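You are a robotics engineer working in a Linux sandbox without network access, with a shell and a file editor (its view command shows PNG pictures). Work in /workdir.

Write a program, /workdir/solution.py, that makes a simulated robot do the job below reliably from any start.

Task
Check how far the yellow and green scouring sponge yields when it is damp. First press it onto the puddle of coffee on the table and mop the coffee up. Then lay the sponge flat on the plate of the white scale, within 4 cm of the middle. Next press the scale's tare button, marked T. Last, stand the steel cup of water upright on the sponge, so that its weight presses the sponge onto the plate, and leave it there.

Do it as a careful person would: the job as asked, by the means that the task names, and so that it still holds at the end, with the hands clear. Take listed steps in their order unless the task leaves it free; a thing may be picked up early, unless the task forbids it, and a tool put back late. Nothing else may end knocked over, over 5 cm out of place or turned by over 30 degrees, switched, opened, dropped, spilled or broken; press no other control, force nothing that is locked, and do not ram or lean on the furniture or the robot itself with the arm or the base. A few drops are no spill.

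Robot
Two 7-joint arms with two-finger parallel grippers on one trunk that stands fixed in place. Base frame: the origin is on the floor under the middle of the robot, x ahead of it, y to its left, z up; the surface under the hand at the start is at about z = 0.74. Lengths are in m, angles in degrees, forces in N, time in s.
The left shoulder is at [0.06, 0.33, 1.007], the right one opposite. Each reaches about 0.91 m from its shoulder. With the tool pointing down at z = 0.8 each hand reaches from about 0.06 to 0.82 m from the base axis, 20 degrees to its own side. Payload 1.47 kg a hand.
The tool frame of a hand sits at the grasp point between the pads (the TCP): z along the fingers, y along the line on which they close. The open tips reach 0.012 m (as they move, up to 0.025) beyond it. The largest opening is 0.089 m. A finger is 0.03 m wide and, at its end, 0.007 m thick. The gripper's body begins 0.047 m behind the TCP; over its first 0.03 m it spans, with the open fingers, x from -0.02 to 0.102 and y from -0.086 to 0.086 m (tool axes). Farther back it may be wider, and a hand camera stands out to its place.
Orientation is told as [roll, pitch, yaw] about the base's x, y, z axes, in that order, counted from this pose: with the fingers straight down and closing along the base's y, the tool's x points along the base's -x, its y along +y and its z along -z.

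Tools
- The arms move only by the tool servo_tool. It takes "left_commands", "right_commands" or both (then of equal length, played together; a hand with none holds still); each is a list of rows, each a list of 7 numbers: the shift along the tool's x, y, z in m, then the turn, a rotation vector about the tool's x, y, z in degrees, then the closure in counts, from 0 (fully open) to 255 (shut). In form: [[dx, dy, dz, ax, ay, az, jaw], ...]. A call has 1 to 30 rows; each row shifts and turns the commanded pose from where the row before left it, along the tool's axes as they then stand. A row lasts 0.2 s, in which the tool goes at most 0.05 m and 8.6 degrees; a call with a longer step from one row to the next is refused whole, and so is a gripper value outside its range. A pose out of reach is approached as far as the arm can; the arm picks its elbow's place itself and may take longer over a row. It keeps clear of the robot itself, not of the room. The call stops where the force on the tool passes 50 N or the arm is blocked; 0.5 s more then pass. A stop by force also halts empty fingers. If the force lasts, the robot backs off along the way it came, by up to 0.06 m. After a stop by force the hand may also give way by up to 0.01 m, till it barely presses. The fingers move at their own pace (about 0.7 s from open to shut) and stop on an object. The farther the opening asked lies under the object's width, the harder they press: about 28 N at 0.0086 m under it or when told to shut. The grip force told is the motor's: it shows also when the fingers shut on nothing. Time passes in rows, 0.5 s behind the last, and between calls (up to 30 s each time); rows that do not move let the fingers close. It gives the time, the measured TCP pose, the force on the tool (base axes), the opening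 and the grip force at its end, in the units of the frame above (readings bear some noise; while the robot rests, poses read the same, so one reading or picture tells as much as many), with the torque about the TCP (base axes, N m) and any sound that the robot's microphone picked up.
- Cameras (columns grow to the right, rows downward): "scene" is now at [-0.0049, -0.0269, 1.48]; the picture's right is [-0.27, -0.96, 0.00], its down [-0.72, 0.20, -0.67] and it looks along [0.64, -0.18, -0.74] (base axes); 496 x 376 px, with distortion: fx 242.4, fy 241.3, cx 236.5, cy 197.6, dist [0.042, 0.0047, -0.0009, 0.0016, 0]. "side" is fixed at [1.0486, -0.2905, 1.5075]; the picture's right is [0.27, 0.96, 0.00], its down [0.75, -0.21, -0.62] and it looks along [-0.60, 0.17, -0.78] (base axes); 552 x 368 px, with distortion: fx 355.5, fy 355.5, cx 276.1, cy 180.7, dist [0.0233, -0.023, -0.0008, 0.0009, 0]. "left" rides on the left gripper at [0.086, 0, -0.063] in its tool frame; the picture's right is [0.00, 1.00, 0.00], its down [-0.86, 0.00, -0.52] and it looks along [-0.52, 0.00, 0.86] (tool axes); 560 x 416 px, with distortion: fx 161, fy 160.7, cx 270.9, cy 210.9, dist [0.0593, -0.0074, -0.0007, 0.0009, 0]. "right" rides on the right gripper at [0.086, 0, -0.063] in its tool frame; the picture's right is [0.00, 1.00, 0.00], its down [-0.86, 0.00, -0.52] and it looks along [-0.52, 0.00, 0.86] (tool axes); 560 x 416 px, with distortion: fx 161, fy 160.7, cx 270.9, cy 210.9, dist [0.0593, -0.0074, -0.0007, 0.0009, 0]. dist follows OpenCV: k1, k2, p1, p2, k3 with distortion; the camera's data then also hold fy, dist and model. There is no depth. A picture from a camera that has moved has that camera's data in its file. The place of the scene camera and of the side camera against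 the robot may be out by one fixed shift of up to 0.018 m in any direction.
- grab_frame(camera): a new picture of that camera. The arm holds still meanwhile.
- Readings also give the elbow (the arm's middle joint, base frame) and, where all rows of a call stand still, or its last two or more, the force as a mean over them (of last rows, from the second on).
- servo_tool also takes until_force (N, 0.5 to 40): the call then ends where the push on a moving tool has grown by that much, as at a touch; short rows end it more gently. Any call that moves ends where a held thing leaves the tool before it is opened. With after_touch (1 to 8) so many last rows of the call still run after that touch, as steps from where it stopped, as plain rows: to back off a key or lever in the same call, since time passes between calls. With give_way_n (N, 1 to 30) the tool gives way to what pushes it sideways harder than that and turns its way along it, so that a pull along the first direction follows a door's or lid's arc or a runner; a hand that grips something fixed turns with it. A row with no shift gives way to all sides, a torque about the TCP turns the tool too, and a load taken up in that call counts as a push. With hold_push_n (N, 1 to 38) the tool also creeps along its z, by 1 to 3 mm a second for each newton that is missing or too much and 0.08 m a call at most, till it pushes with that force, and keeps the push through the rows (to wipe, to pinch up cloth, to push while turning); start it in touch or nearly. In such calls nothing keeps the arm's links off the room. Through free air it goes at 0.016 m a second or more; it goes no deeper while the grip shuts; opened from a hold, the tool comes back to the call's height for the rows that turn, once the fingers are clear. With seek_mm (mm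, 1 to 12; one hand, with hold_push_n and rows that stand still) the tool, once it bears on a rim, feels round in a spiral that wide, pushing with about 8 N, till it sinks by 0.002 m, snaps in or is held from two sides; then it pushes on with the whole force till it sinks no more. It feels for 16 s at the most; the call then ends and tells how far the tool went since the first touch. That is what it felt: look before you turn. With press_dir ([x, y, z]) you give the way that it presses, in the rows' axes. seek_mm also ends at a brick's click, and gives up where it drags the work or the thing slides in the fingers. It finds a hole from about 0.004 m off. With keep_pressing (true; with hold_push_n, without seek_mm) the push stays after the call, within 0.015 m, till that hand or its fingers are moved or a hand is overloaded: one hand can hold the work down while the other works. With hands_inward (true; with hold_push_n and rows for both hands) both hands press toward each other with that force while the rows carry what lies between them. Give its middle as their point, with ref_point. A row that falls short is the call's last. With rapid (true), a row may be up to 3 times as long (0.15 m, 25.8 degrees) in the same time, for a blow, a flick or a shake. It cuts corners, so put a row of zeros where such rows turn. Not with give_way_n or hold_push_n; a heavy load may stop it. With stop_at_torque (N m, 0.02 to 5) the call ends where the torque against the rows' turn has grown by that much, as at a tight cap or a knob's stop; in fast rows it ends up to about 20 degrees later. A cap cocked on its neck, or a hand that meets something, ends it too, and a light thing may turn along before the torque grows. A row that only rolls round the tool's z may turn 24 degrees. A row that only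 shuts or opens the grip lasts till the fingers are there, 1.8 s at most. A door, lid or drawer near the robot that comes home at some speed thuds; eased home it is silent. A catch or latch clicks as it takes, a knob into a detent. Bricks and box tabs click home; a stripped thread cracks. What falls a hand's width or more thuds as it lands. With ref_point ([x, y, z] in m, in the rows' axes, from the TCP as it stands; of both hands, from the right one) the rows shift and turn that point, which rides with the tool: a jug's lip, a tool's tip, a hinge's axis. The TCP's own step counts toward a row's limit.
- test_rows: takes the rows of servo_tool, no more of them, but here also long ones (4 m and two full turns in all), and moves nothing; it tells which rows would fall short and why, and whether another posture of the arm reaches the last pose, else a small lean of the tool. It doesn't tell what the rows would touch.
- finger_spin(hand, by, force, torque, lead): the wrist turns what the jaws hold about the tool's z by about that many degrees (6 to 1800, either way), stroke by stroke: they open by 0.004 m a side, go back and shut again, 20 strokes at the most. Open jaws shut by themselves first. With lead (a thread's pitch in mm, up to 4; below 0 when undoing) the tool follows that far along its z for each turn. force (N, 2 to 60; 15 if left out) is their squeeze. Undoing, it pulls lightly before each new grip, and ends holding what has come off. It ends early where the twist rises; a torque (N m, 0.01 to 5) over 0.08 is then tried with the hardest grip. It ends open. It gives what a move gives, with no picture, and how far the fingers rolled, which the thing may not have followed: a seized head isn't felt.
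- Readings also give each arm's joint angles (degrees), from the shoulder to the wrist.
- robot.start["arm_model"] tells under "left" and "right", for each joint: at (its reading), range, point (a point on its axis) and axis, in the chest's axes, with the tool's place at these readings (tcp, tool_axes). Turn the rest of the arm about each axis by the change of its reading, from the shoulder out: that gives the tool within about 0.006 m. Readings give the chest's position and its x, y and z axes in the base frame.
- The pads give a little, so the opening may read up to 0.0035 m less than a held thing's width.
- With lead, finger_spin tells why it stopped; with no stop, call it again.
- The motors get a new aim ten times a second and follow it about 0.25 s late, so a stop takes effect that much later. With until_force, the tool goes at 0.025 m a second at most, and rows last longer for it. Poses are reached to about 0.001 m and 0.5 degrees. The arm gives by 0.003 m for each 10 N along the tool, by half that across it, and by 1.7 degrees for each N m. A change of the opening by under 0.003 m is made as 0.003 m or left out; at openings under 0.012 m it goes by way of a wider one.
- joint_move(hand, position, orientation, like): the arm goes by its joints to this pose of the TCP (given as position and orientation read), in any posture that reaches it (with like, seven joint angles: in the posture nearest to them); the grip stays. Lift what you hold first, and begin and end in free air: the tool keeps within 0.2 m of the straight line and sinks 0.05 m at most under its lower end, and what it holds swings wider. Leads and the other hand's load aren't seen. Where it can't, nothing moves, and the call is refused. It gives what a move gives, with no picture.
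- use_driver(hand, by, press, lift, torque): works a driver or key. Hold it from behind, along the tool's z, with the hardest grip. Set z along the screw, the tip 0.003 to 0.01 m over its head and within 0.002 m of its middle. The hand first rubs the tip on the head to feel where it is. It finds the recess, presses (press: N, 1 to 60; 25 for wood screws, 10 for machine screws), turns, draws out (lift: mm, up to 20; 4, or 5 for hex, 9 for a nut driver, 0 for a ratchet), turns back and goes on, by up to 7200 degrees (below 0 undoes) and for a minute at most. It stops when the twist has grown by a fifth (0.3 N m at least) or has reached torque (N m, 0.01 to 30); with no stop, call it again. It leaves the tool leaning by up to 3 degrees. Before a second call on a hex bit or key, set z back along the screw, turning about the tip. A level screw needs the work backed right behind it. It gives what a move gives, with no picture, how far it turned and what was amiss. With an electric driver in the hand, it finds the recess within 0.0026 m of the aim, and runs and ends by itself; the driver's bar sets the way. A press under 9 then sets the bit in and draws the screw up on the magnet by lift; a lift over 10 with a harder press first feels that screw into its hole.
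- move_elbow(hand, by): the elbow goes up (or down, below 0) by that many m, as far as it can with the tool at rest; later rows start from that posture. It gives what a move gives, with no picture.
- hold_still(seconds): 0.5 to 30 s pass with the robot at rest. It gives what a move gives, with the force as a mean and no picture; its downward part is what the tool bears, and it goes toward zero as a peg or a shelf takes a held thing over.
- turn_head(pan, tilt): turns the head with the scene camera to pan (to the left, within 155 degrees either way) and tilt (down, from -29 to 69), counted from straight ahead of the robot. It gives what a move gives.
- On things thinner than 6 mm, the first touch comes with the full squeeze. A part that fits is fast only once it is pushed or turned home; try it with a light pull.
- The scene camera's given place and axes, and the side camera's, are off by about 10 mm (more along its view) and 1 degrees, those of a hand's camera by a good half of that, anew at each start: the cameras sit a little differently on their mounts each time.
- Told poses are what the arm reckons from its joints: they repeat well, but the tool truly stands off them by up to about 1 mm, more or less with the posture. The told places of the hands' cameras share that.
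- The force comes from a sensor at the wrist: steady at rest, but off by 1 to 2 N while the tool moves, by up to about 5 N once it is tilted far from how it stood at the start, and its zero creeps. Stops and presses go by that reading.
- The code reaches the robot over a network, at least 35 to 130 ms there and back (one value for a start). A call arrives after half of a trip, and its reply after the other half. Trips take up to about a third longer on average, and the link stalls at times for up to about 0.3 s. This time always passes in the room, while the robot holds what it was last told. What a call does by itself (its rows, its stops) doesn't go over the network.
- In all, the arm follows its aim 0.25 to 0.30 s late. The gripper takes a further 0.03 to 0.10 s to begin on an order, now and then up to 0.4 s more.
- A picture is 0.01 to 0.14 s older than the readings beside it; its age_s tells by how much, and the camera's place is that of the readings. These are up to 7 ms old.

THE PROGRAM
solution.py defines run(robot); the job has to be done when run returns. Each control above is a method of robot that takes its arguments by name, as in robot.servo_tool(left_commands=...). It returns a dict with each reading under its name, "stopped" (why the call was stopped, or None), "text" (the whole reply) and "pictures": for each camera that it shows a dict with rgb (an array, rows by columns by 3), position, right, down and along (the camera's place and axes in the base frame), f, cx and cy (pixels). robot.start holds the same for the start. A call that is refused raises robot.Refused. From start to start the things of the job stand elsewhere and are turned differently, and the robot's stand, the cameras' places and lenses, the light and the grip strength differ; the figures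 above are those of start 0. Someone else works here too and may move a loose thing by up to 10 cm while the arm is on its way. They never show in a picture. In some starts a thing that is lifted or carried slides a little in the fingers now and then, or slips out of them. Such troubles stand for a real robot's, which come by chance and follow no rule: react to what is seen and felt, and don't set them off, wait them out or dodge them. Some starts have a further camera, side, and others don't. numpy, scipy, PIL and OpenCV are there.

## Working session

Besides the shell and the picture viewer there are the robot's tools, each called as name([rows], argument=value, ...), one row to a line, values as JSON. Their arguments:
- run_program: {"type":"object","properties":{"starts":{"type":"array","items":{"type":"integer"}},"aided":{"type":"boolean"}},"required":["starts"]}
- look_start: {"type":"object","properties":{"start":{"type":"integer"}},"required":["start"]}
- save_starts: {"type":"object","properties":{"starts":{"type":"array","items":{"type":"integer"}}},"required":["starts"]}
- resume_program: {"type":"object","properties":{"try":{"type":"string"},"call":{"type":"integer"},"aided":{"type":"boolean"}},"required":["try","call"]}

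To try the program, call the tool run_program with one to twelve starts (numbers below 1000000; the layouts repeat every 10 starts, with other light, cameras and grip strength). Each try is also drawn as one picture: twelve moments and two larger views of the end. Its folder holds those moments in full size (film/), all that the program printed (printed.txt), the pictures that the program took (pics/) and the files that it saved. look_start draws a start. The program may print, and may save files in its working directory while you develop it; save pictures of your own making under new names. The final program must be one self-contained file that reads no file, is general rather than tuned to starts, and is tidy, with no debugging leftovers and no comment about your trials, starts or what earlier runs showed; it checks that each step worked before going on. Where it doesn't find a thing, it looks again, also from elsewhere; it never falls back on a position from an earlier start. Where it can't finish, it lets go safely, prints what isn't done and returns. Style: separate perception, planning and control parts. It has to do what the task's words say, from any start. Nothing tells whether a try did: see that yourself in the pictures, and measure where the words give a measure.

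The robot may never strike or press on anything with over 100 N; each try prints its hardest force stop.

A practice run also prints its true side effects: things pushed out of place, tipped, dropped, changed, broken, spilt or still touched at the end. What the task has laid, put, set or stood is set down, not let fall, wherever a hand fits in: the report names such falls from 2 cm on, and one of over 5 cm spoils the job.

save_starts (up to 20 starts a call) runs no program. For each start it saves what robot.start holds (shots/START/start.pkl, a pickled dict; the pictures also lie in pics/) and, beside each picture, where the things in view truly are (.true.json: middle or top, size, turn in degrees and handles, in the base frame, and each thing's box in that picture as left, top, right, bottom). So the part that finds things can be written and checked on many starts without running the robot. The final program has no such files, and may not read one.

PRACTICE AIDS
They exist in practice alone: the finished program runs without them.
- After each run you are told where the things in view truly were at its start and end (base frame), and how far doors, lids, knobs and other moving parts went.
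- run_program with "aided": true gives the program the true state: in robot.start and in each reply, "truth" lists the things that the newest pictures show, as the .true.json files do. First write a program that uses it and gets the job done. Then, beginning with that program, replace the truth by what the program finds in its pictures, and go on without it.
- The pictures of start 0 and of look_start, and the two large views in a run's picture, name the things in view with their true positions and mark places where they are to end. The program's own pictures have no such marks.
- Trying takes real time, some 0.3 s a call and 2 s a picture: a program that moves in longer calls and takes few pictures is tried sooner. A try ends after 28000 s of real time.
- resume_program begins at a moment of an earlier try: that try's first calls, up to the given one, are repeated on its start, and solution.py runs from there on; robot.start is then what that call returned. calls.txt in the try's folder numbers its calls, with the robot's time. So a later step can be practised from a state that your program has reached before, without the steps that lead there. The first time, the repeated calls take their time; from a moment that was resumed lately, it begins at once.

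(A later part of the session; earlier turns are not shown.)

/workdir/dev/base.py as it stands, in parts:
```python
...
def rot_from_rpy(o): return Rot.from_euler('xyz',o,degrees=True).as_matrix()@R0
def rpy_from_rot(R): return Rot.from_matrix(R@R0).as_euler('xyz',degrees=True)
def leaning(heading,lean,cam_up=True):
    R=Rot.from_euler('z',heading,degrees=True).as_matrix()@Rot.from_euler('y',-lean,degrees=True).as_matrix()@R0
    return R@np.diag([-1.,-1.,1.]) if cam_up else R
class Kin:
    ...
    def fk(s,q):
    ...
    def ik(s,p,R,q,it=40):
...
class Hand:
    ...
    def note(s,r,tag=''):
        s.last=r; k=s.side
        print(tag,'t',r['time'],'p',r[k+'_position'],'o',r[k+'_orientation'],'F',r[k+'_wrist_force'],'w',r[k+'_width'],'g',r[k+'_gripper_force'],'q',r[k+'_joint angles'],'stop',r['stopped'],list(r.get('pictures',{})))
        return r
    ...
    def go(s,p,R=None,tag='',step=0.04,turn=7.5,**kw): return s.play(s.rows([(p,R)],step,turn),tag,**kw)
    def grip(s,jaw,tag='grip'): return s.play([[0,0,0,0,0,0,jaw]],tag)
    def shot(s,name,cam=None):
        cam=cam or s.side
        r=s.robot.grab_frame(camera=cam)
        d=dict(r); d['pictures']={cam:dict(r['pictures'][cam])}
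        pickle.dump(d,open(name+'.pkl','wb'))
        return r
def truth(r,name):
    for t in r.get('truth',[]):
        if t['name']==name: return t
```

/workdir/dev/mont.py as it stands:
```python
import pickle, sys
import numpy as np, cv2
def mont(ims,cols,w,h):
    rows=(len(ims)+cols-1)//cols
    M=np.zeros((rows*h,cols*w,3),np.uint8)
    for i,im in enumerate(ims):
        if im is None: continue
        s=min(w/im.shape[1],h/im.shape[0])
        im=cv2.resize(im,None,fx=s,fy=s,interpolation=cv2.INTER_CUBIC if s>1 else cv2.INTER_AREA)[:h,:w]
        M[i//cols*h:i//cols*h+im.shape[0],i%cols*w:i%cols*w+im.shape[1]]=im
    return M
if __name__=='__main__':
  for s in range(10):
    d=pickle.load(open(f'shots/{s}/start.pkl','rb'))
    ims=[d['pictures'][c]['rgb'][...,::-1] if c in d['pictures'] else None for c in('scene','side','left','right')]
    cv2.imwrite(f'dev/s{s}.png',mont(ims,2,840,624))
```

```bash
cd /workdir; cat > dev/k1.py <<'E'
from base import *
np.set_printoptions(precision=3,suppress=True,linewidth=160)
d=pickle.load(open('shots/2/start.pkl','rb'))
K=Kin(d['arm_model']['right'],np.array(d['chest position']))
for q,p in [([-79.2, -50.9, 62.0, 92.1, 46.7, 109.9, 170.7],[0.4498, -0.1198, 1.1305]),([-116.6, -87.7, 28.3, 87.1, 90.4, 151.8, 175.3],[0.4612, -0.1109, 1.1191])]:
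    print(K.fk(np.radians(q))[0],p)
tp,tR,P,A=K.fk(np.zeros(7)); print(tp,tR,P,A)
rng=np.random.default_rng(0)
def show(p,h,l):
    R=leaning(h,l)
    q0=np.radians([0,40,0,110,0,50,0])+rng.normal(size=(60,7))*[.6,.2,.6,.2,.6,.3,.6]
    q,e=K.ik(np.array(p),R,q0,60)
    ok=e<1e-3
    if not ok.any(): print(p,h,l,'none',e.min()); return
    q=q[ok]; P=K.fk(q)[2]; i=np.argmax(P[:,3,2])
    print(p,h,l,np.degrees(q[i]).round(0),'elbow',P[i,3],'wrist',P[i,5], 'ext',np.linalg.norm(P[i,5]-P[i,0]).round(3))
for h in (0,-15,-30,-45):
  for l in (25,30,35,40,50): show([0.85,-0.3,0.81],h,l)
for l in (25,30,35,40): show([0.848,-0.09,0.845],17,l)
for l in (25,30,35,40): show([0.848,-0.09,0.79],17,l)
for l in (25,30,35,40): show([0.848,-0.09,0.92],17,l)
for l in (0,10,20): show([0.744,-0.145,0.785],17,l)
show([0.5,-0.08,1.08],10,30)
E
python3 dev/k1.py
```

```text
[[ 0.45  -0.12   1.131]] [0.4498, -0.1198, 1.1305]
[[ 0.461 -0.111  1.119]] [0.4612, -0.1109, 1.1191]
[[-0.041 -0.33   1.889]] [[[-1.  0.  0.]
  [-0. -1. -0.]
  [ 0. -0.  1.]]] [[[ 0.06  -0.33   1.007]
  [ 0.06  -0.33   1.007]
  [ 0.06  -0.33   1.3  ]
  [ 0.113 -0.33   1.3  ]
  [ 0.035 -0.33   1.642]
  [ 0.035 -0.33   1.642]
  [-0.041 -0.33   1.74 ]]] [[[ 0.  0.  1.]
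  [-0.  1.  0.]
  [-0. -0.  1.]
  [-0.  1. -0.]
  [-0.  0.  1.]
  [-0.  1. -0.]
  [ 0. -0.  1.]]]
[0.85, -0.3, 0.81] 0 25 [ 2. 61. -0. 59. -2. 35.  4.] elbow [ 0.341 -0.318  1.104] wrist [ 0.677 -0.305  1.002] ext 0.618
[0.85, -0.3, 0.81] 0 30 [ 2. 58. -0. 67. -3. 25.  4.] elbow [ 0.336 -0.319  1.118] wrist [ 0.661 -0.306  0.986] ext 0.602
[0.85, -0.3, 0.81] 0 35 [ 3. 56. -1. 73. -3. 16.  5.] elbow [ 0.333 -0.318  1.126] wrist [ 0.646 -0.307  0.969] ext 0.588
[0.85, -0.3, 0.81] 0 40 [ 3. 56. -2. 78. -4.  7.  6.] elbow [ 0.331 -0.316  1.129] wrist [ 0.634 -0.308  0.951] ext 0.577
[0.85, -0.3, 0.81] 0 50 [  5.  57.  -5.  83.  -5. -10.  10.] elbow [ 0.333 -0.309  1.124] wrist [ 0.613 -0.313  0.911] ext 0.561
[0.85, -0.3, 0.81] -15 25 [  5.  62.  -2.  56. -10.  39.  26.] elbow [ 0.343 -0.308  1.098] wrist [ 0.681 -0.289  1.005] ext 0.622
[0.85, -0.3, 0.81] -15 30 [  5.  59.  -2.  64. -16.  29.  31.] elbow [ 0.337 -0.309  1.113] wrist [ 0.666 -0.292  0.991] ext 0.608
[0.85, -0.3, 0.81] -15 35 [  5.  57.  -4.  70. -23.  21.  38.] elbow [ 0.334 -0.308  1.122] wrist [ 0.654 -0.296  0.978] ext 0.595
[0.85, -0.3, 0.81] -15 40 [  6.  56.  -6.  74. -33.  14.  49.] elbow [ 0.332 -0.307  1.126] wrist [ 0.645 -0.304  0.967] ext 0.587
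[0.85, -0.3, 0.81] -15 50 [  3.  57.  -5.  73. -76.  10.  89.] elbow [ 0.333 -0.318  1.125] wrist [ 0.647 -0.324  0.968] ext 0.589
[0.85, -0.3, 0.81] -30 25 [  7.  66.  -4.  48. -15.  47.  45.] elbow [ 0.347 -0.299  1.078] wrist [ 0.691 -0.27   1.011] ext 0.633
[0.85, -0.3, 0.81] -30 30 [  8.  62.  -4.  57. -22.  39.  51.] elbow [ 0.342 -0.296  1.097] wrist [ 0.678 -0.269  1.   ] ext 0.621
[0.85, -0.3, 0.81] -30 35 [  7.  60.  -4.  62. -32.  33.  60.] elbow [ 0.338 -0.297  1.108] wrist [ 0.668 -0.271  0.991] ext 0.611
[0.85, -0.3, 0.81] -30 40 [  8.  59.  -4.  66. -44.  29.  71.] elbow [ 0.336 -0.297  1.115] wrist [ 0.66  -0.273  0.983] ext 0.603
[0.85, -0.3, 0.81] -30 50 [  8.  58.  -5.  70. -69.  26.  95.] elbow [ 0.333 -0.295  1.12 ] wrist [ 0.652 -0.273  0.973] ext 0.595
[0.85, -0.3, 0.81] -45 25 none 0.0011642152449949466
[0.85, -0.3, 0.81] -45 30 [ 10.  70.  -6.  41. -23.  53.  65.] elbow [ 0.35  -0.285  1.058] wrist [ 0.694 -0.242  1.008] ext 0.641
[0.85, -0.3, 0.81] -45 35 [ 11.  67.  -7.  49. -30.  47.  72.] elbow [ 0.345 -0.28   1.076] wrist [ 0.685 -0.238  0.999] ext 0.632
[0.85, -0.3, 0.81] -45 40 [ 11.  65.  -5.  54. -41.  44.  80.] elbow [ 0.343 -0.279  1.085] wrist [ 0.678 -0.234  0.991] ext 0.626
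[0.85, -0.3, 0.81] -45 50 [ 12.  63.  -5.  59. -59.  42.  96.] elbow [ 0.34  -0.273  1.092] wrist [ 0.667 -0.224  0.975] ext 0.617
[0.848, -0.09, 0.845] 17 25 none 0.0019969414565576917
[0.848, -0.09, 0.845] 17 30 [16. 66.  1. 47. -1. 38.  0.] elbow [ 0.336 -0.247  1.08 ] wrist [ 0.667 -0.146  1.021] ext 0.635
[0.848, -0.09, 0.845] 17 35 [17. 62. -0. 57.  0. 26. -0.] elbow [ 0.33  -0.247  1.101] wrist [ 0.653 -0.149  1.004] ext 0.62
[0.848, -0.09, 0.845] 17 40 [17. 59.  0. 64. -1. 16.  0.] elbow [ 0.327 -0.25   1.111] wrist [ 0.641 -0.154  0.985] ext 0.607
[0.848, -0.09, 0.79] 17 25 none 0.0019182921744189537
[0.848, -0.09, 0.79] 17 30 [17. 71.  0. 46. -0. 33.  0.] elbow [ 0.342 -0.245  1.052] wrist [ 0.667 -0.146  0.966] ext 0.636
[0.848, -0.09, 0.79] 17 35 [17. 68. -0. 56.  0. 22. -0.] elbow [ 0.338 -0.245  1.071] wrist [ 0.653 -0.149  0.949] ext 0.623
[0.848, -0.09, 0.79] 17 40 [17. 66. -0. 62.  1. 12. -0.] elbow [ 0.336 -0.245  1.079] wrist [ 0.64  -0.153  0.93 ] ext 0.612
[0.848, -0.09, 0.92] 17 25 none 0.009542110396693471
[0.848, -0.09, 0.92] 17 30 [17. 62.  1. 41. -1. 47.  0.] elbow [ 0.331 -0.248  1.098] wrist [ 0.667 -0.146  1.096] ext 0.641
[0.848, -0.09, 0.92] 17 35 [17. 56.  0. 55. -0. 34. -0.] elbow [ 0.32  -0.251  1.127] wrist [ 0.653 -0.15   1.079] ext 0.624
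[0.848, -0.09, 0.92] 17 40 [17. 53.  0. 63.  0. 24. -0.] elbow [ 0.314 -0.253  1.142] wrist [ 0.641 -0.153  1.06 ] ext 0.609
[0.744, -0.145, 0.785] 17 0 [15. 64.  0. 48. -0. 68. -2.] elbow [ 0.336 -0.256  1.089] wrist [ 0.671 -0.165  1.032] ext 0.633
[0.744, -0.145, 0.785] 17 10 [16. 52. -1. 72.  1. 46. -3.] elbow [ 0.315 -0.26   1.144] wrist [ 0.631 -0.176  1.015] ext 0.591
[0.744, -0.145, 0.785] 17 20 [15. 47.  0. 86.  1. 27. -3.] elbow [ 0.302 -0.266  1.169] wrist [ 0.594 -0.187  0.991] ext 0.553
[0.5, -0.08, 1.08] 10 30 [ 35. -15.  -1. 124. -17.  44.  33.] elbow [ 0.041 -0.345  1.304] wrist [ 0.331 -0.152  1.262] ext 0.413
```

```bash
cd /workdir; cat >> dev/base.py <<'E'
def jm(h,p,R,like=None,tag='jm'):
    K=Kin(h.robot.start['arm_model'][h.side],np.array(h.robot.start['chest position']))
    if like is None: like=np.degrees(h.q)
    q,e=K.ik(np.array(p),R,np.radians(like),80)
    print('want',np.degrees(q[0]).round(1),e)
    return h.note(h.robot.joint_move(hand=h.side,position=list(map(float,p)),orientation=list(map(float,rpy_from_rot(R))),like=list(map(float,np.degrees(q[0])))),tag)
E
cat > dev/e1.py <<'E'
def run(robot):
    L=Hand(robot,'left',None); R=Hand(robot,'right',None)
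    r=jm(L,[0.45,0.45,1.12],leaning(15,0),[-15,0,0,110,0,70,0]); 
    R.last=r
    R.go([R.p[0]-0.03,R.p[1],1.13],tag='up')
    jm(R,[0.5,-0.1,1.08],leaning(20,25),[25,-10,0,120,0,45,0])
    R.shot('a'); R.shot('a_scene','scene'); R.shot('a_side','side')
    R.go([0.65,-0.08,1.0],leaning(10,30),tag='fw')
    R.shot('b')
    R.go([0.75,-0.12,0.90],leaning(10,32),tag='fw')
    R.shot('c'); R.shot('c_scene','scene'); R.shot('c_side','side')
    R.go([0.78,-0.22,0.97],leaning(-25,35),tag='fw')
    r=R.shot('d'); R.shot('d_side','side')
    R.go([0.80,-0.28,0.92],leaning(-45,35),tag='fw')
    r=R.shot('e'); R.shot('e_side','side')
    R.note(robot.move_elbow(hand='right',by=-0.04),'elbow')
    R.go([0.80,-0.30,0.89],leaning(-45,35),tag='fw')
    R.go([0.80,-0.30,0.87],leaning(-45,35),tag='fw')
    r=R.shot('f'); R.shot('f_side','side');R.shot('f_scene','scene')
E
cat dev/base.py dev/e1.py > solution.py
```

```text
(no output)
```

run_program(starts=[2])

```text
start 2: the program ran to its end; ended at 21 s after 24 calls; force stops 0; side effects: none; picture: runs/003_start2/film.png
truly, at the start (base frame, m): sponge middle [0.429, -0.076, 0.756]; packing scale pan top [0.798, -0.09, 0.758], turned -90.0 degrees; packing scale tare button middle [0.694, -0.145, 0.759], slid to -0.0 (shut 0.0, open 0.002); steel cup middle [0.8, -0.3, 0.787], turned -90.0 degrees; white kettle lid middle [0.603, -0.371, 0.963], turned to -0.0 degrees (shut 0.0, open 82.0); white kettle middle [0.577, -0.361, 0.862], turned 160.0 degrees; white kettle switch middle [0.588, -0.262, 0.786], turned to 0.0 degrees (shut 0.0, open 14.0); kettle base middle [0.607, -0.371, 0.759], turned 160.0 degrees; wicker tray middle [0.67, -0.365, 0.767], turned -90.0 degrees; kettle base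 cord middle [0.698, -0.499, 0.824]; kettle base plug middle [0.75, -0.538, 0.93], turned 180.0 degrees; polishing pad middle [0.79, 0.08, 0.757], turned -90.0 degrees; packing scale middle [0.78, -0.09, 0.749], turned -90.0 degrees
truly, at the end (base frame, m): sponge middle [0.429, -0.076, 0.756]; packing scale pan top [0.798, -0.09, 0.758], turned -90.0 degrees; packing scale tare button middle [0.694, -0.145, 0.759], slid to -0.0 (shut 0.0, open 0.002); steel cup middle [0.8, -0.3, 0.787], turned -90.0 degrees; wicker tray middle [0.67, -0.365, 0.767], turned -90.0 degrees; root tea box middle [1.008, -0.33, 0.837], turned -83.0 degrees; white kettle lid middle [0.603, -0.371, 0.963], turned to -0.0 degrees (shut 0.0, open 82.0); kettle base cord middle [0.698, -0.499, 0.824]; white kettle middle [0.577, -0.361, 0.862], turned 160.0 degrees; white kettle switch middle [0.588, -0.262, 0.786], turned to 0.0 degrees (shut 0.0, open 14.0); root tea box middle [1.011, -0.328, 0.772], turned -83.0 degrees; kettle base middle [0.607, -0.371, 0.759], turned 160.0 degrees; packing scale middle [0.78, -0.09, 0.749], turned -90.0 degrees; kettle base plug middle [0.75, -0.538, 0.93], turned 180.0 degrees; mild noodle pack middle [1.148, -0.182, 0.758], turned -91.0 degrees; polishing pad middle [0.79, 0.08, 0.757], turned -90.0 degrees
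truly, parts that move: packing scale tare button slides from 0 (shut) to 2 (open) mm: -0 at the start, -0 to -0 on the way, -0 at the end; white kettle lid turns from 0 (shut) to 82 (open) degrees: -0 at the start, -0 to -0 on the way, -0 at the end; white kettle switch turns from 0 (shut) to 14 (open) degrees: 0 at the start, 0 to 0 on the way, 0 at the end
want [-16.  -12.8  -1.  105.3  -0.2  87.5  -1.9] [2.65426428e-16]
jm t 3.7 p [0.4499, 0.4504, 1.1203] o [0.3, 0.2, -164.7] F [-0.2, -0.5, -0.4] w 0.0887 g 0.1 q [-14.7, -12.9, -2.3, 105.5, -0.2, 87.3, -1.6] stop None []
up t 4.9 p [0.4067, -0.306, 1.1309] o [0.1, -0.2, -0.2] F [-0.2, -0.5, 0.2] w 0.0887 g 0.0 q [-61.2, -38.1, 42.0, 111.8, 24.8, 97.6, 157.8] stop None []
want [ 25.3 -15.1   3.3 123.   -3.8  47.4  10.6] [4.48959173e-16]
jm t 8.6 p [0.5, -0.0993, 1.0799] o [0.1, 24.7, -160.0] F [0.5, 0.3, -0.3] w 0.0887 g 0.0 q [23.7, -14.9, 4.8, 122.6, -3.3, 47.8, 10.4] stop None []
fw t 10.9 p [0.6505, -0.0802, 1.0004] o [0.0, 30.3, -169.9] F [0.3, 0.1, -0.4] w 0.0887 g 0.1 q [21.1, 13.3, 3.4, 106.2, -15.0, 31.9, 24.8] stop None []
fw t 12.6 p [0.7491, -0.1206, 0.8996] o [0.1, 31.7, -170.0] F [0.5, -0.5, -0.5] w 0.0887 g 0.1 q [15.2, 34.4, 2.3, 93.1, -13.5, 21.4, 17.9] stop None []
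fw t 14.7 p [0.7801, -0.2193, 0.9708] o [-0.8, 34.9, 154.4] F [-0.2, -0.1, -0.4] w 0.0887 g 0.0 q [26.2, 34.4, -17.7, 82.3, -17.9, 37.8, 50.9] stop None []
fw t 16.4 p [0.7998, -0.2805, 0.9199] o [0.5, 35.3, 135.4] F [-0.8, -0.3, 0.1] w 0.0887 g 0.0 q [26.0, 46.5, -24.1, 70.9, -16.7, 46.2, 66.3] stop None []
elbow t 18.2 p [0.8003, -0.2803, 0.9204] o [0.3, 35.4, 135.4] F [-0.6, -0.4, 0.4] w 0.0887 g 0.0 q [43.6, 58.4, -56.2, 70.8, 21.0, 46.7, 47.2] stop None []
fw t 19.8 p [0.8005, -0.2995, 0.8898] o [0.0, 35.0, 135.1] F [-0.5, -0.4, 0.4] w 0.0887 g 0.0 q [42.1, 59.4, -54.3, 73.8, 22.0, 42.1, 46.1] stop None []
fw t 20.6 p [0.8002, -0.2989, 0.8718] o [-0.1, 34.9, 134.6] F [0.0, 0.3, 1.0] w 0.0887 g 0.0 q [41.9, 60.9, -53.6, 74.2, 22.3, 40.7, 47.1] stop None []
```

```bash
cd /workdir; cat > dev/view.py <<'E'
import sys,pickle,cv2,numpy as np
from mont import mont
# usage: view.py out cols w h files...
out,cols,w,h=sys.argv[1],*map(int,sys.argv[2:5]); ims=[]
for f in sys.argv[5:]:
    crop=None
    if '@' in f: f,crop=f.split('@'); crop=list(map(int,crop.split(',')))
    im=list(pickle.load(open(f,'rb'))['pictures'].values())[0]['rgb'][...,::-1] if f.endswith('pkl') else cv2.imread(f)
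    if crop: im=im[crop[1]:crop[3],crop[0]:crop[2]]
    ims.append(np.ascontiguousarray(im))
cv2.imwrite(out,mont(ims,cols,w,h))
E
cd runs/003_start2; python3 ../../dev/view.py ../../dev/v.png 3 560 416 a.pkl b.pkl c.pkl d.pkl e.pkl f.pkl c_side.pkl e_side.pkl f_side.pkl
```

```text
(no output)
```

View /workdir/dev/v.png

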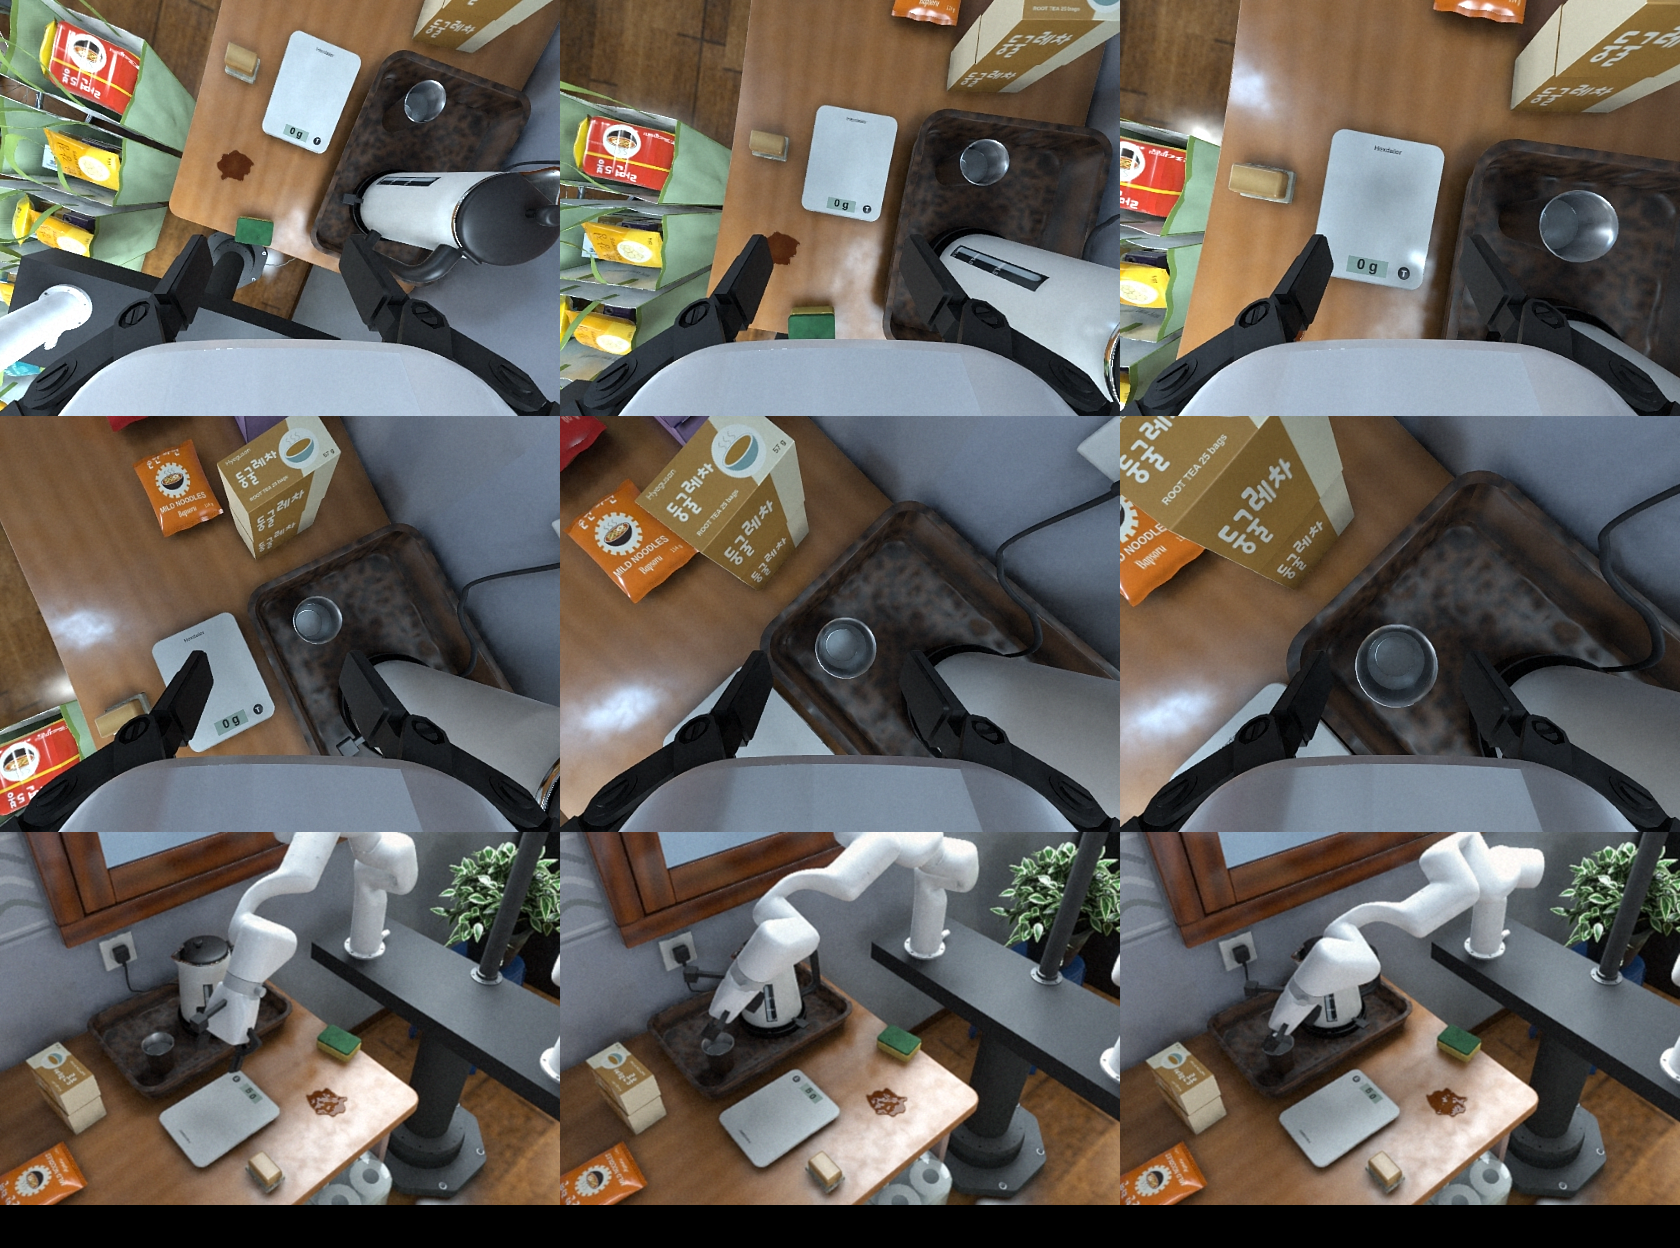

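```bash
cd /workdir; cat > dev/ov.py <<'E'
from base import *
from mont import mont
def proj(c,X):
    Rc=np.array([c['right'],c['down'],c['along']]); x=(np.atleast_2d(X)-c['position'])@Rc.T
    u=x[:,:2]/x[:,2:]; r2=(u**2).sum(1,keepdims=True); k=c['dist']
    u=u*(1+k[0]*r2+k[1]*r2**2)
    return u*[c['f'],c['fy']]+[c['cx'],c['cy']],x[:,2]
# link, offset from shoulder in zero pose, radius
S=[(3,(0.0525,0.0,0.293),0.06),(3,(0.0525,-0.05,0.293),0.055),(4,(0.0525,0.06,0.293),0.052),(4,(0.01,0.045,0.35),0.045),(4,(-0.025,0.01,0.41),0.045),(4,(-0.025,0,0.455),0.045),
(5,(-0.025,-0.005,0.50),0.042),(5,(-0.025,-0.04,0.54),0.036),(5,(-0.025,-0.07,0.585),0.034),(5,(-0.025,-0.065,0.635),0.042),(6,(-0.025,0,0.635),0.045),(6,(-0.10,0,0.625),0.045),(6,(-0.10,0,0.68),0.042),(7,(-0.10,0,0.73),0.04),(7,(-0.10,0,0.78),0.045)]
def spheres(K,q):
    def frames(q):
        R=np.eye(3);t=np.zeros(3);out=[]
        for j in range(7):
            p=R@K.point[j]+t; d=q[j]-K.at[j]; k=K.K[j]
            R=R@(np.eye(3)+np.sin(d)*k+(1-np.cos(d))*k@k); t=p-R@K.point[j]; out.append((R,t))
        return out
    F0=frames(np.zeros(7));F=frames(q); res=[]
    for l,o,r in S:
        x=F0[l-1][0].T@(K.point[0]+o-F0[l-1][1]); res.append((F[l-1][0]@x+F[l-1][1],r))
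    return res
if __name__=='__main__':
  d=pickle.load(open('shots/2/start.pkl','rb'))
  K=Kin(d['arm_model']['right'],np.array(d['chest position']))
  ims=[]
  for n in ['c_side','e_side','f_side','a_scene','c_scene','f_scene']:
    r=pickle.load(open(f'runs/003_start2/{n}.pkl','rb')); c=list(r['pictures'].values())[0]
    q=r.get('right_joint angles') or {'c':[15.2, 34.4, 2.3, 93.1, -13.5, 21.4, 17.9],'e':[26.0, 46.5, -24.1, 70.9, -16.7, 46.2, 66.3],'f':[41.9, 60.9, -53.6, 74.2, 22.3, 40.7, 47.1],'a':[23.7, -14.9, 4.8, 122.6, -3.3, 47.8, 10.4]}[n[0]]
    im=cv2.resize(c['rgb'][...,::-1],None,fx=2,fy=2,interpolation=cv2.INTER_CUBIC)
    for x,rad in spheres(K,np.radians(q)):
        u,z=proj(c,x); cv2.circle(im,tuple((u[0]*2+.5).astype(int).tolist()),int(2*rad*c['f']/z[0]),(0,0,255),1)
    ims.append(im[:520,200:900] if 'side' in n else im[:520,292:])
  print(list(r))
  cv2.imwrite('dev/v.png',mont(ims,3,600,446))
E
python3 dev/ov.py
```

```text
['stopped', 'text', 'taken', 'pictures']
```

View /workdir/dev/v.png

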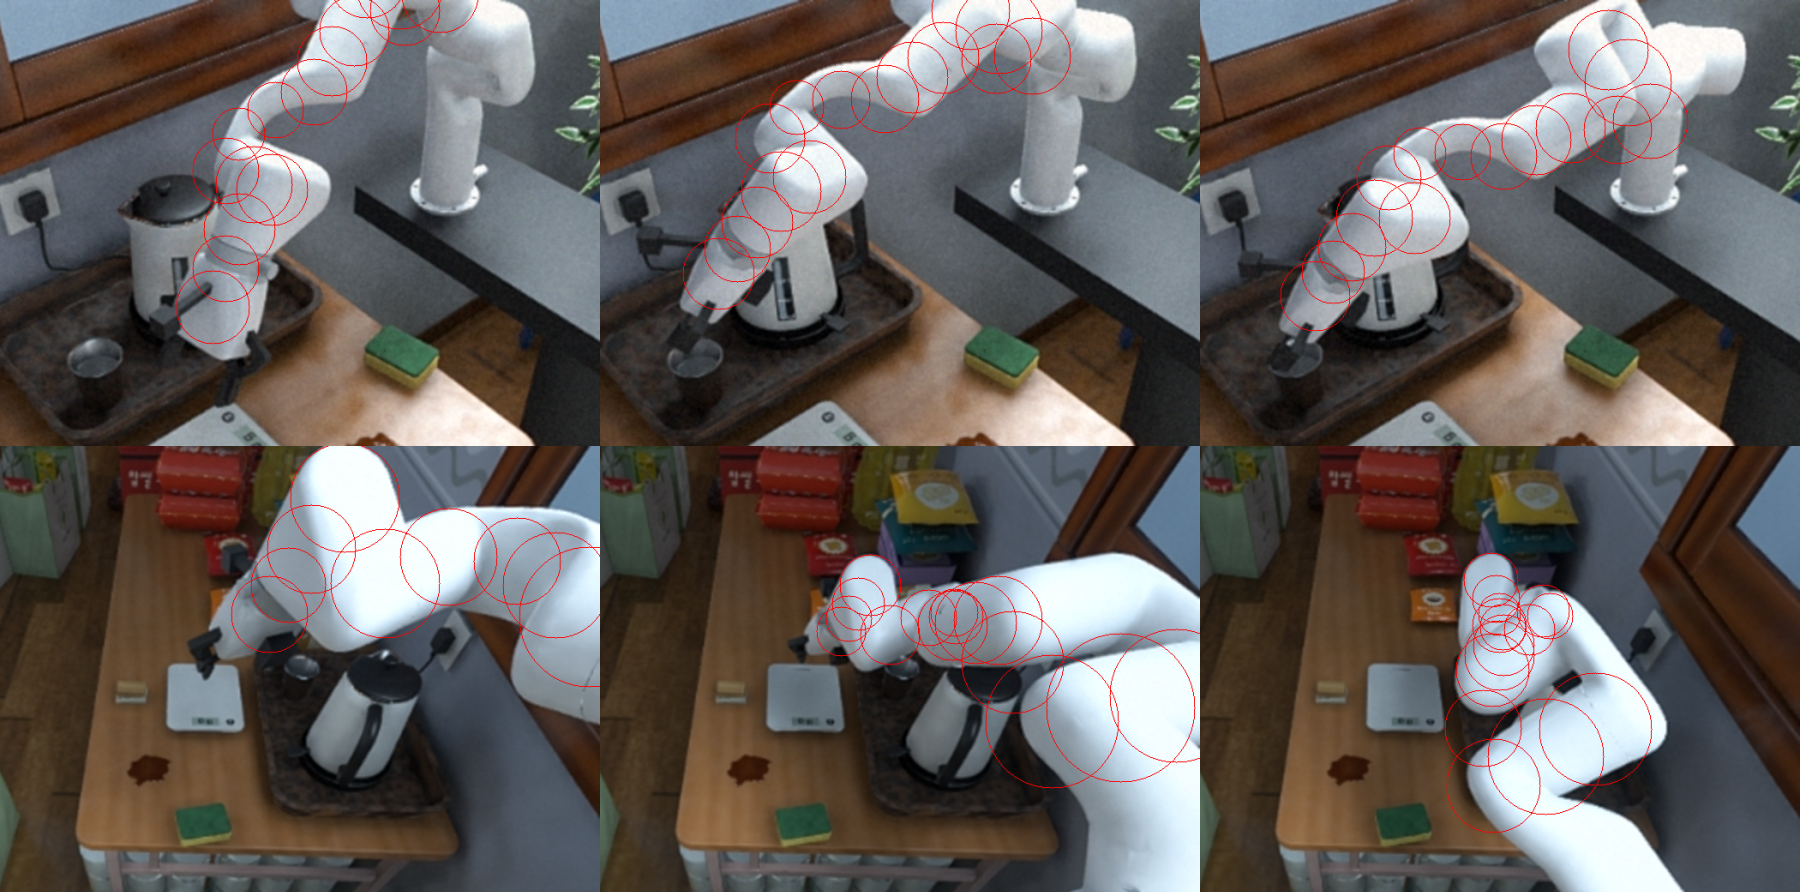

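```bash
cd /workdir; cat > dev/e2.py <<'E'
def sp(r):
    t=truth(r,'sponge'); print('   sponge',t and (t['centre'],t['corners'],t['top_z']))
def run(robot):
    L=Hand(robot,'left',None); R=Hand(robot,'right',None)
    t=truth(robot.start,'sponge'); c=np.array(t['centre']); k=np.array(t['corners'])
    e=[k[1]-k[0],k[2]-k[1]]; e=max(e,key=lambda v:np.hypot(*v[:2])); yaw=(np.degrees(np.arctan2(e[1],e[0]))+90)%180-90
    r=jm(L,[0.45,0.45,1.12],leaning(15,0),[-15,0,0,110,0,70,0]); 
    r=jm(L,[0.53,0.19,0.84],leaning(-90,30),[15,30,0,110,0,70,0]); 
    R.last=r
    R.go([R.p[0]-0.03,R.p[1],1.13],tag='up')
    jm(R,[0.5,-0.1,1.08],leaning(20,25),[25,-10,0,120,0,45,0])
    R.shot('a')
    G=leaning(yaw,35)
    R.go([c[0],c[1],0.87],G,tag='over'); r=R.shot('b'); sp(r)
    R.go([c[0]-0.003,c[1],0.774],G,tag='down',step=0.02,until_force=8); R.shot('c')
    for j in (80,100,115,130,145):
        R.grip(j)
    sp(R.shot('d')); R.shot('d_l','left')
    R.go(R.p+[0,0,0.05],G,tag='lift',step=0.02); sp(R.shot('e'))
    G=leaning(20,35)
    R.go([0.55,0.04,0.82],G,tag='to puddle'); sp(R.shot('f')); R.shot('f_l','left')
    R.go([0.55,0.04,0.765],G,tag='press',step=0.005,until_force=4); sp(R.shot('g_l','left')); R.shot('g')
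    R.note(robot.hold_still(seconds=2),'hold')
    z=R.p[2]
    R.go([0.55,0.04,0.83],G,tag='lift',step=0.02); sp(R.shot('h')); R.shot('h_l','left')
E
cat dev/base.py dev/e2.py > solution.py
```

```text
(no output)
```

run_program(starts=[0], aided=true)

```text
start 0: the program ran to its end; ended at 35 s after 28 calls; force stops 0; side effects: care sponge is still touched; picture: runs/004_start0/film.png
truly, at the start (base frame, m): sponge middle [0.443, -0.099, 0.756]; packing scale pan top [0.798, -0.09, 0.758], turned -90.0 degrees; packing scale tare button middle [0.694, -0.145, 0.759], slid to -0.0 (shut 0.0, open 0.002); steel cup middle [0.8, -0.3, 0.787], turned -90.0 degrees; white kettle lid middle [0.603, -0.37, 0.963], turned to -0.0 degrees (shut 0.0, open 82.0); white kettle middle [0.577, -0.36, 0.862], turned 160.0 degrees; white kettle switch middle [0.588, -0.261, 0.786], turned to 0.0 degrees (shut 0.0, open 14.0); kettle base middle [0.607, -0.371, 0.759], turned 160.0 degrees; wicker tray middle [0.67, -0.365, 0.767], turned -90.0 degrees; kettle base cord middle [0.698, -0.498, 0.824]; kettle base plug middle [0.75, -0.538, 0.93], turned -180.0 degrees
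truly, at the end (base frame, m): sponge middle [0.555, 0.042, 0.805]; packing scale pan top [0.798, -0.09, 0.758], turned -90.0 degrees; packing scale tare button middle [0.694, -0.145, 0.759], slid to -0.0 (shut 0.0, open 0.002); steel cup middle [0.8, -0.3, 0.787], turned -90.0 degrees; polishing pad middle [0.79, 0.08, 0.757], turned -90.0 degrees; packing scale middle [0.78, -0.09, 0.749], turned -90.0 degrees; white kettle switch middle [0.588, -0.261, 0.786], turned to 0.0 degrees (shut 0.0, open 14.0); white kettle middle [0.577, -0.36, 0.862], turned 160.0 degrees; kettle base middle [0.607, -0.371, 0.759], turned 160.0 degrees; wicker tray middle [0.67, -0.365, 0.767], turned -90.0 degrees; white kettle lid middle [0.603, -0.37, 0.963], turned to -0.0 degrees (shut 0.0, open 82.0)
truly, parts that move: packing scale tare button slides from 0 (shut) to 2 (open) mm: -0 at the start, -0 to -0 on the way, -0 at the end; white kettle lid turns from 0 (shut) to 82 (open) degrees: -0 at the start, -0 to -0 on the way, -0 at the end; white kettle switch turns from 0 (shut) to 14 (open) degrees: 0 at the start, 0 to 0 on the way, 0 at the end
w 0.0889 g 0.1 q [-16.7, 17.6, 46.6, 143.4, -114.8, 24.7, 126.9] stop None []
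grip t 19.6 p [0.4401, -0.0995, 0.7741] o [0.1, 34.9, -172.3] F [0.3, -0.4, 1.5] w 0.0616 g 1.3 q [-16.7, 17.5, 46.6, 143.4, -114.7, 24.7, 126.8] stop None []
grip t 20.6 p [0.44, -0.0993, 0.7741] o [0.1, 35.0, -172.3] F [-0.2, -0.6, 3.4] w 0.0551 g 4.9 q [-16.6, 17.5, 46.7, 143.4, -114.7, 24.7, 126.9] stop None []
grip t 21.6 p [0.4399, -0.0991, 0.7746] o [-0.1, 34.6, -172.4] F [-0.3, -0.8, 4.2] w 0.0504 g 5.9 q [-16.8, 17.4, 46.6, 143.3, -114.2, 24.2, 126.3] stop None []
grip t 23.2 p [0.4398, -0.0991, 0.775] o [0.4, 34.8, -172.1] F [-0.4, -0.7, 5.0] w 0.0454 g 6.8 q [-16.5, 17.2, 46.6, 143.4, -113.8, 24.7, 126.0] stop None []
grip t 24.2 p [0.4396, -0.0989, 0.7755] o [0.3, 34.8, -172.0] F [-0.7, -1.0, 5.6] w 0.0403 g 8.4 q [-16.6, 17.1, 46.6, 143.4, -113.9, 24.4, 126.0] stop None []
   sponge ([0.444, -0.098, 0.756], [[0.491, -0.123, 0.744], [0.483, -0.062, 0.743], [0.397, -0.073, 0.744], [0.406, -0.135, 0.744]], 0.772)
lift t 26.0 p [0.44, -0.0992, 0.8233] o [-0.2, 35.0, -172.4] F [0.4, -0.3, 0.0] w 0.04 g 6.9 q [-18.7, 4.5, 47.2, 145.7, -99.6, 14.5, 115.3] stop None []
   sponge ([0.445, -0.098, 0.799], [[0.491, -0.124, 0.787], [0.483, -0.061, 0.787], [0.398, -0.072, 0.788], [0.407, -0.135, 0.787]], 0.818)
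to puddle t 27.7 p [0.5496, 0.0393, 0.8194] o [0.0, 34.6, -160.0] F [0.7, 0.1, 0.2] w 0.04 g 6.7 q [-5.8, 36.9, 46.2, 114.2, -91.2, 28.8, 87.0] stop None []
   sponge ([0.554, 0.042, 0.796], [[0.605, 0.026, 0.783], [0.583, 0.086, 0.783], [0.503, 0.057, 0.784], [0.525, -0.003, 0.784]], 0.814)
press t 30.6 p [0.5506, 0.0398, 0.7792] o [-0.1, 35.3, -160.0] F [0.0, -0.7, 2.2] w 0.0403 g 7.7 q [-2.5, 42.0, 42.3, 112.3, -101.0, 28.6, 95.0] stop stopped in row 11 (right hand): the force on the tool changed by as much as was asked; the commanded pose now lies on the row's line, as far along as the tool got []
   sponge ([0.555, 0.042, 0.757], [[0.606, 0.027, 0.745], [0.585, 0.086, 0.745], [0.504, 0.057, 0.745], [0.526, -0.002, 0.745]], 0.774)
hold t 33.6 p [0.5503, 0.0396, 0.779] o [-0.1, 35.3, -160.0] F [0.3, -0.6, 2.3] w 0.0403 g 7.2 q [-2.5, 42.0, 42.3, 112.4, -100.9, 28.6, 95.0] stop None []
lift t 34.7 p [0.5503, 0.0405, 0.8291] o [0.4, 35.0, -159.8] F [0.6, -0.1, -0.3] w 0.04 g 6.0 q [-5.3, 35.3, 45.9, 114.4, -89.3, 28.5, 86.0] stop None []
   sponge ([0.555, 0.042, 0.805], [[0.606, 0.027, 0.793], [0.583, 0.087, 0.793], [0.504, 0.058, 0.793], [0.526, -0.002, 0.793]], 0.823)
```

```bash
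cd /workdir/runs/004_start0; head -12 printed.txt | cut -c1-220; python3 ../../dev/view.py ../../dev/v.png 4 480 356 b.pkl c.pkl d.pkl e.pkl f_l.pkl@130,60,430,283 g_l.pkl@130,60,430,283 h_l.pkl@130,60,430,283 h.pkl
```

```text
want [-16.  -12.7  -1.  105.2  -0.2  87.5  -1.9] [1.92549508e-16]
jm t 3.8 p [0.4507, 0.4502, 1.1205] o [0.0, 0.1, -164.9] F [-0.1, -0.4, 0.1] w 0.0889 g 0.1 q [-12.0, -12.7, -4.4, 105.1, -0.9, 87.5, -1.2] stop None []
want [ -10.9   14.5   18.1  125.7   38.3   43.6 -112.5] [4.09393474e-16]
jm t 6.8 p [0.5302, 0.1897, 0.84] o [-0.1, 29.9, 90.0] F [-0.4, 0.0, -0.3] w 0.0889 g 0.0 q [-10.9, 14.5, 18.2, 125.8, 38.3, 43.4, -112.4] stop None []
up t 8.2 p [0.4246, -0.3584, 1.1296] o [0.0, -0.1, -0.1] F [0.2, -0.2, -0.3] w 0.0889 g 0.1 q [-54.2, -27.5, 36.2, 110.1, 15.8, 92.4, 159.6] stop None []
want [ 25.3 -15.1   3.3 122.9  -3.8  47.5  10.6] [7.1490568e-16]
jm t 11.9 p [0.5001, -0.0997, 1.0794] o [0.0, 24.7, -159.9] F [0.7, -0.3, 0.2] w 0.0889 g 0.0 q [23.6, -14.9, 4.8, 122.7, -3.0, 47.7, 9.9] stop None []
over t 13.8 p [0.4432, -0.0983, 0.8708] o [-0.3, 35.7, -172.6] F [0.1, -0.1, 0.3] w 0.0889 g 0.0 q [-17.5, -8.2, 45.0, 150.0, -70.9, 6.6, 90.3] stop None []
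   sponge ([0.443, -0.099, 0.756], [[0.491, -0.123, 0.769], [0.483, -0.063, 0.757], [0.395, -0.075, 0.743], [0.403, -0.135, 0.757]], 0.772)
down t 18.4 p [0.4401, -0.0993, 0.7738] o [0.1, 34.9, -172.3] F [0.9, -0.3, 0.8] w 0.0889 g 0.1 q [-16.7, 17.6, 46.6, 143.4, -114.8, 24.7, 126.9] stop None []
grip t 19.6 p [0.4401, -0.0995, 0.7741] o [0.1, 34.9, -172.3] F [0.3, -0.4, 1.5] w 0.0616 g 1.3 q [-16.7, 17.5, 46.6, 143.4, -114.7, 24.7, 126.8] stop None []
grip t 20.6 p [0.44, -0.0993, 0.7741] o [0.1, 35.0, -172.3] F [-0.2, -0.6, 3.4] w 0.0551 g 4.9 q [-16.6, 17.5, 46.7, 143.4, -114.7, 24.7, 126.9] stop None []
```

View /workdir/dev/v.png

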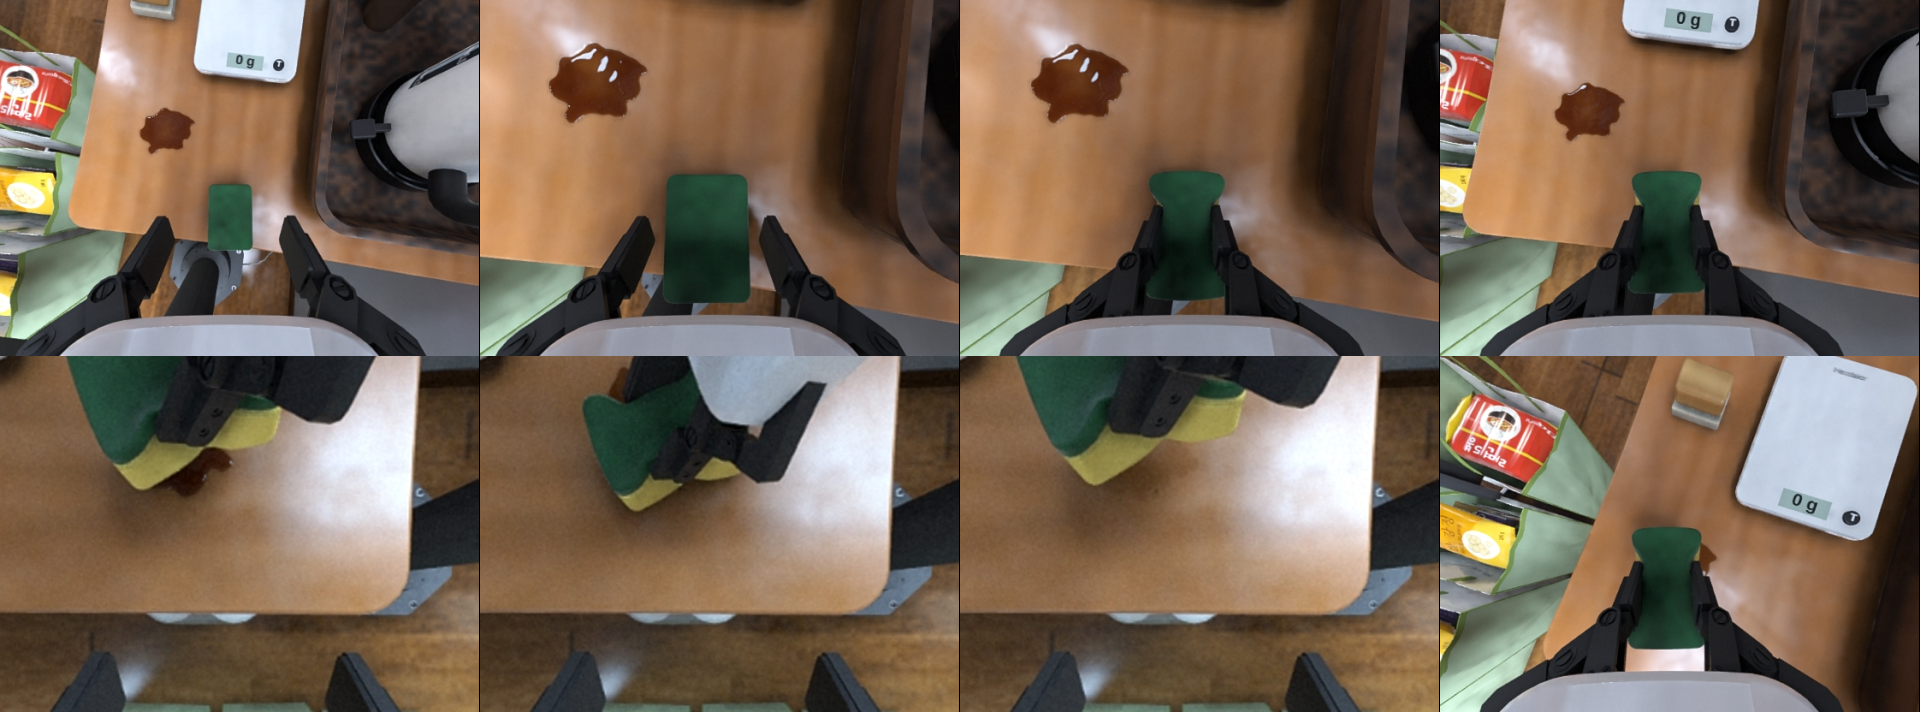

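```bash
cd /workdir; cat > dev/k2.py <<'E'
from base import *
import re,sys
np.set_printoptions(precision=1,suppress=True,linewidth=160)
d=pickle.load(open('shots/2/start.pkl','rb'))
K=Kin(d['arm_model']['right'],np.array(d['chest position']))
for f in sys.argv[1:]:
  prev=None
  for l in open(f):
    m=re.match(r'(.*) t \S+ p (\[.*?\]) o (\[.*?\]).* q (\[.*?\])',l)
    if not m: continue
    p,o,q=[np.array(eval(x)) for x in m.groups()[1:]]
    if prev is not None and m.group(1) not in('jm','elbow','grip','hold') and np.linalg.norm(K.fk(np.radians(prev[2]))[0][0]-prev[0])<0.01:
        Ra,Rb=rot_from_rpy(prev[1]),rot_from_rpy(o); rv=Rot.from_matrix(Ra.T@Rb).as_rotvec(); qq=np.radians(prev[2])
        for t in np.linspace(0,1,30): qq,e=K.ik(prev[0]+t*(p-prev[0]),Ra@Rot.from_rotvec(t*rv).as_matrix(),qq,4)
        print(m.group(1),q,np.degrees(qq[0]))
    prev=(p,o,q)
E
python3 dev/k2.py runs/003_start2/printed.txt runs/004_start0/printed.txt runs/002_start2/printed.txt
```

```text
fw [ 21.1  13.3   3.4 106.2 -15.   31.9  24.8] [ 21.6  13.3   2.9 106.2 -14.8  31.8  24.8]
fw [ 15.2  34.4   2.3  93.1 -13.5  21.4  17.9] [ 15.1  34.5   2.4  93.1 -13.7  21.4  18.1]
fw [ 26.2  34.4 -17.7  82.3 -17.9  37.8  50.9] [ 26.   34.3 -17.4  82.3 -18.2  37.8  51.1]
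fw [ 26.   46.5 -24.1  70.9 -16.7  46.2  66.3] [ 25.9  46.5 -24.   70.9 -16.7  46.3  66.2]
fw [ 42.1  59.4 -54.3  73.8  22.   42.1  46.1] [ 42.2  59.6 -54.6  73.7  22.4  42.3  45.9]
fw [ 41.9  60.9 -53.6  74.2  22.3  40.7  47.1] [ 41.9  60.9 -53.7  74.1  22.5  40.8  47. ]
over [-17.5  -8.2  45.  150.  -70.9   6.6  90.3] [-17.3  -8.2  44.9 150.  -71.    6.7  90.4]
down [ -16.7   17.6   46.6  143.4 -114.8   24.7  126.9] [ -17.5   17.8   47.5  143.4 -114.6   25.1  126.5]
lift [-18.7   4.5  47.2 145.7 -99.6  14.5 115.3] [-18.8   4.6  47.4 145.7 -99.6  14.6 115.3]
to puddle [ -5.8  36.9  46.2 114.2 -91.2  28.8  87. ] [ -5.1  36.5  45.3 114.2 -90.8  28.2  87. ]
press [  -2.5   42.    42.3  112.3 -101.    28.6   95. ] [  -2.9   42.2   42.8  112.3 -101.    28.8   94.8]
lift [ -5.3  35.3  45.9 114.4 -89.3  28.5  86. ] [ -5.7  35.6  46.3 114.3 -89.6  28.8  86. ]
mid [-79.2 -50.9  62.   92.1  46.7 109.9 170.7] [-73.5 -43.   65.4  93.2  39.6 104.1 175. ]
turn [-116.6  -87.7   28.3   87.1   90.4  151.8  175.3] [-100.4  -75.8   45.7   88.1   72.1  133.3  175. ]
turn [-116.6  -87.6   28.4   87.1   90.4  151.9  175.3] [-116.5  -87.5   28.5   87.1   90.4  151.8  175. ]
fw [-116.6  -87.6   28.4   87.1   90.4  151.9  175.3] [-116.5  -87.6   28.5   87.1   90.3  151.8  175. ]
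fw [-116.6  -87.6   28.4   87.1   90.4  151.9  175.3] [-116.5  -87.6   28.4   87.1   90.3  151.8  175. ]
fw [-116.6  -87.6   28.4   87.1   90.4  151.9  175.3] [-116.5  -87.6   28.4   87.1   90.3  151.8  175. ]
```

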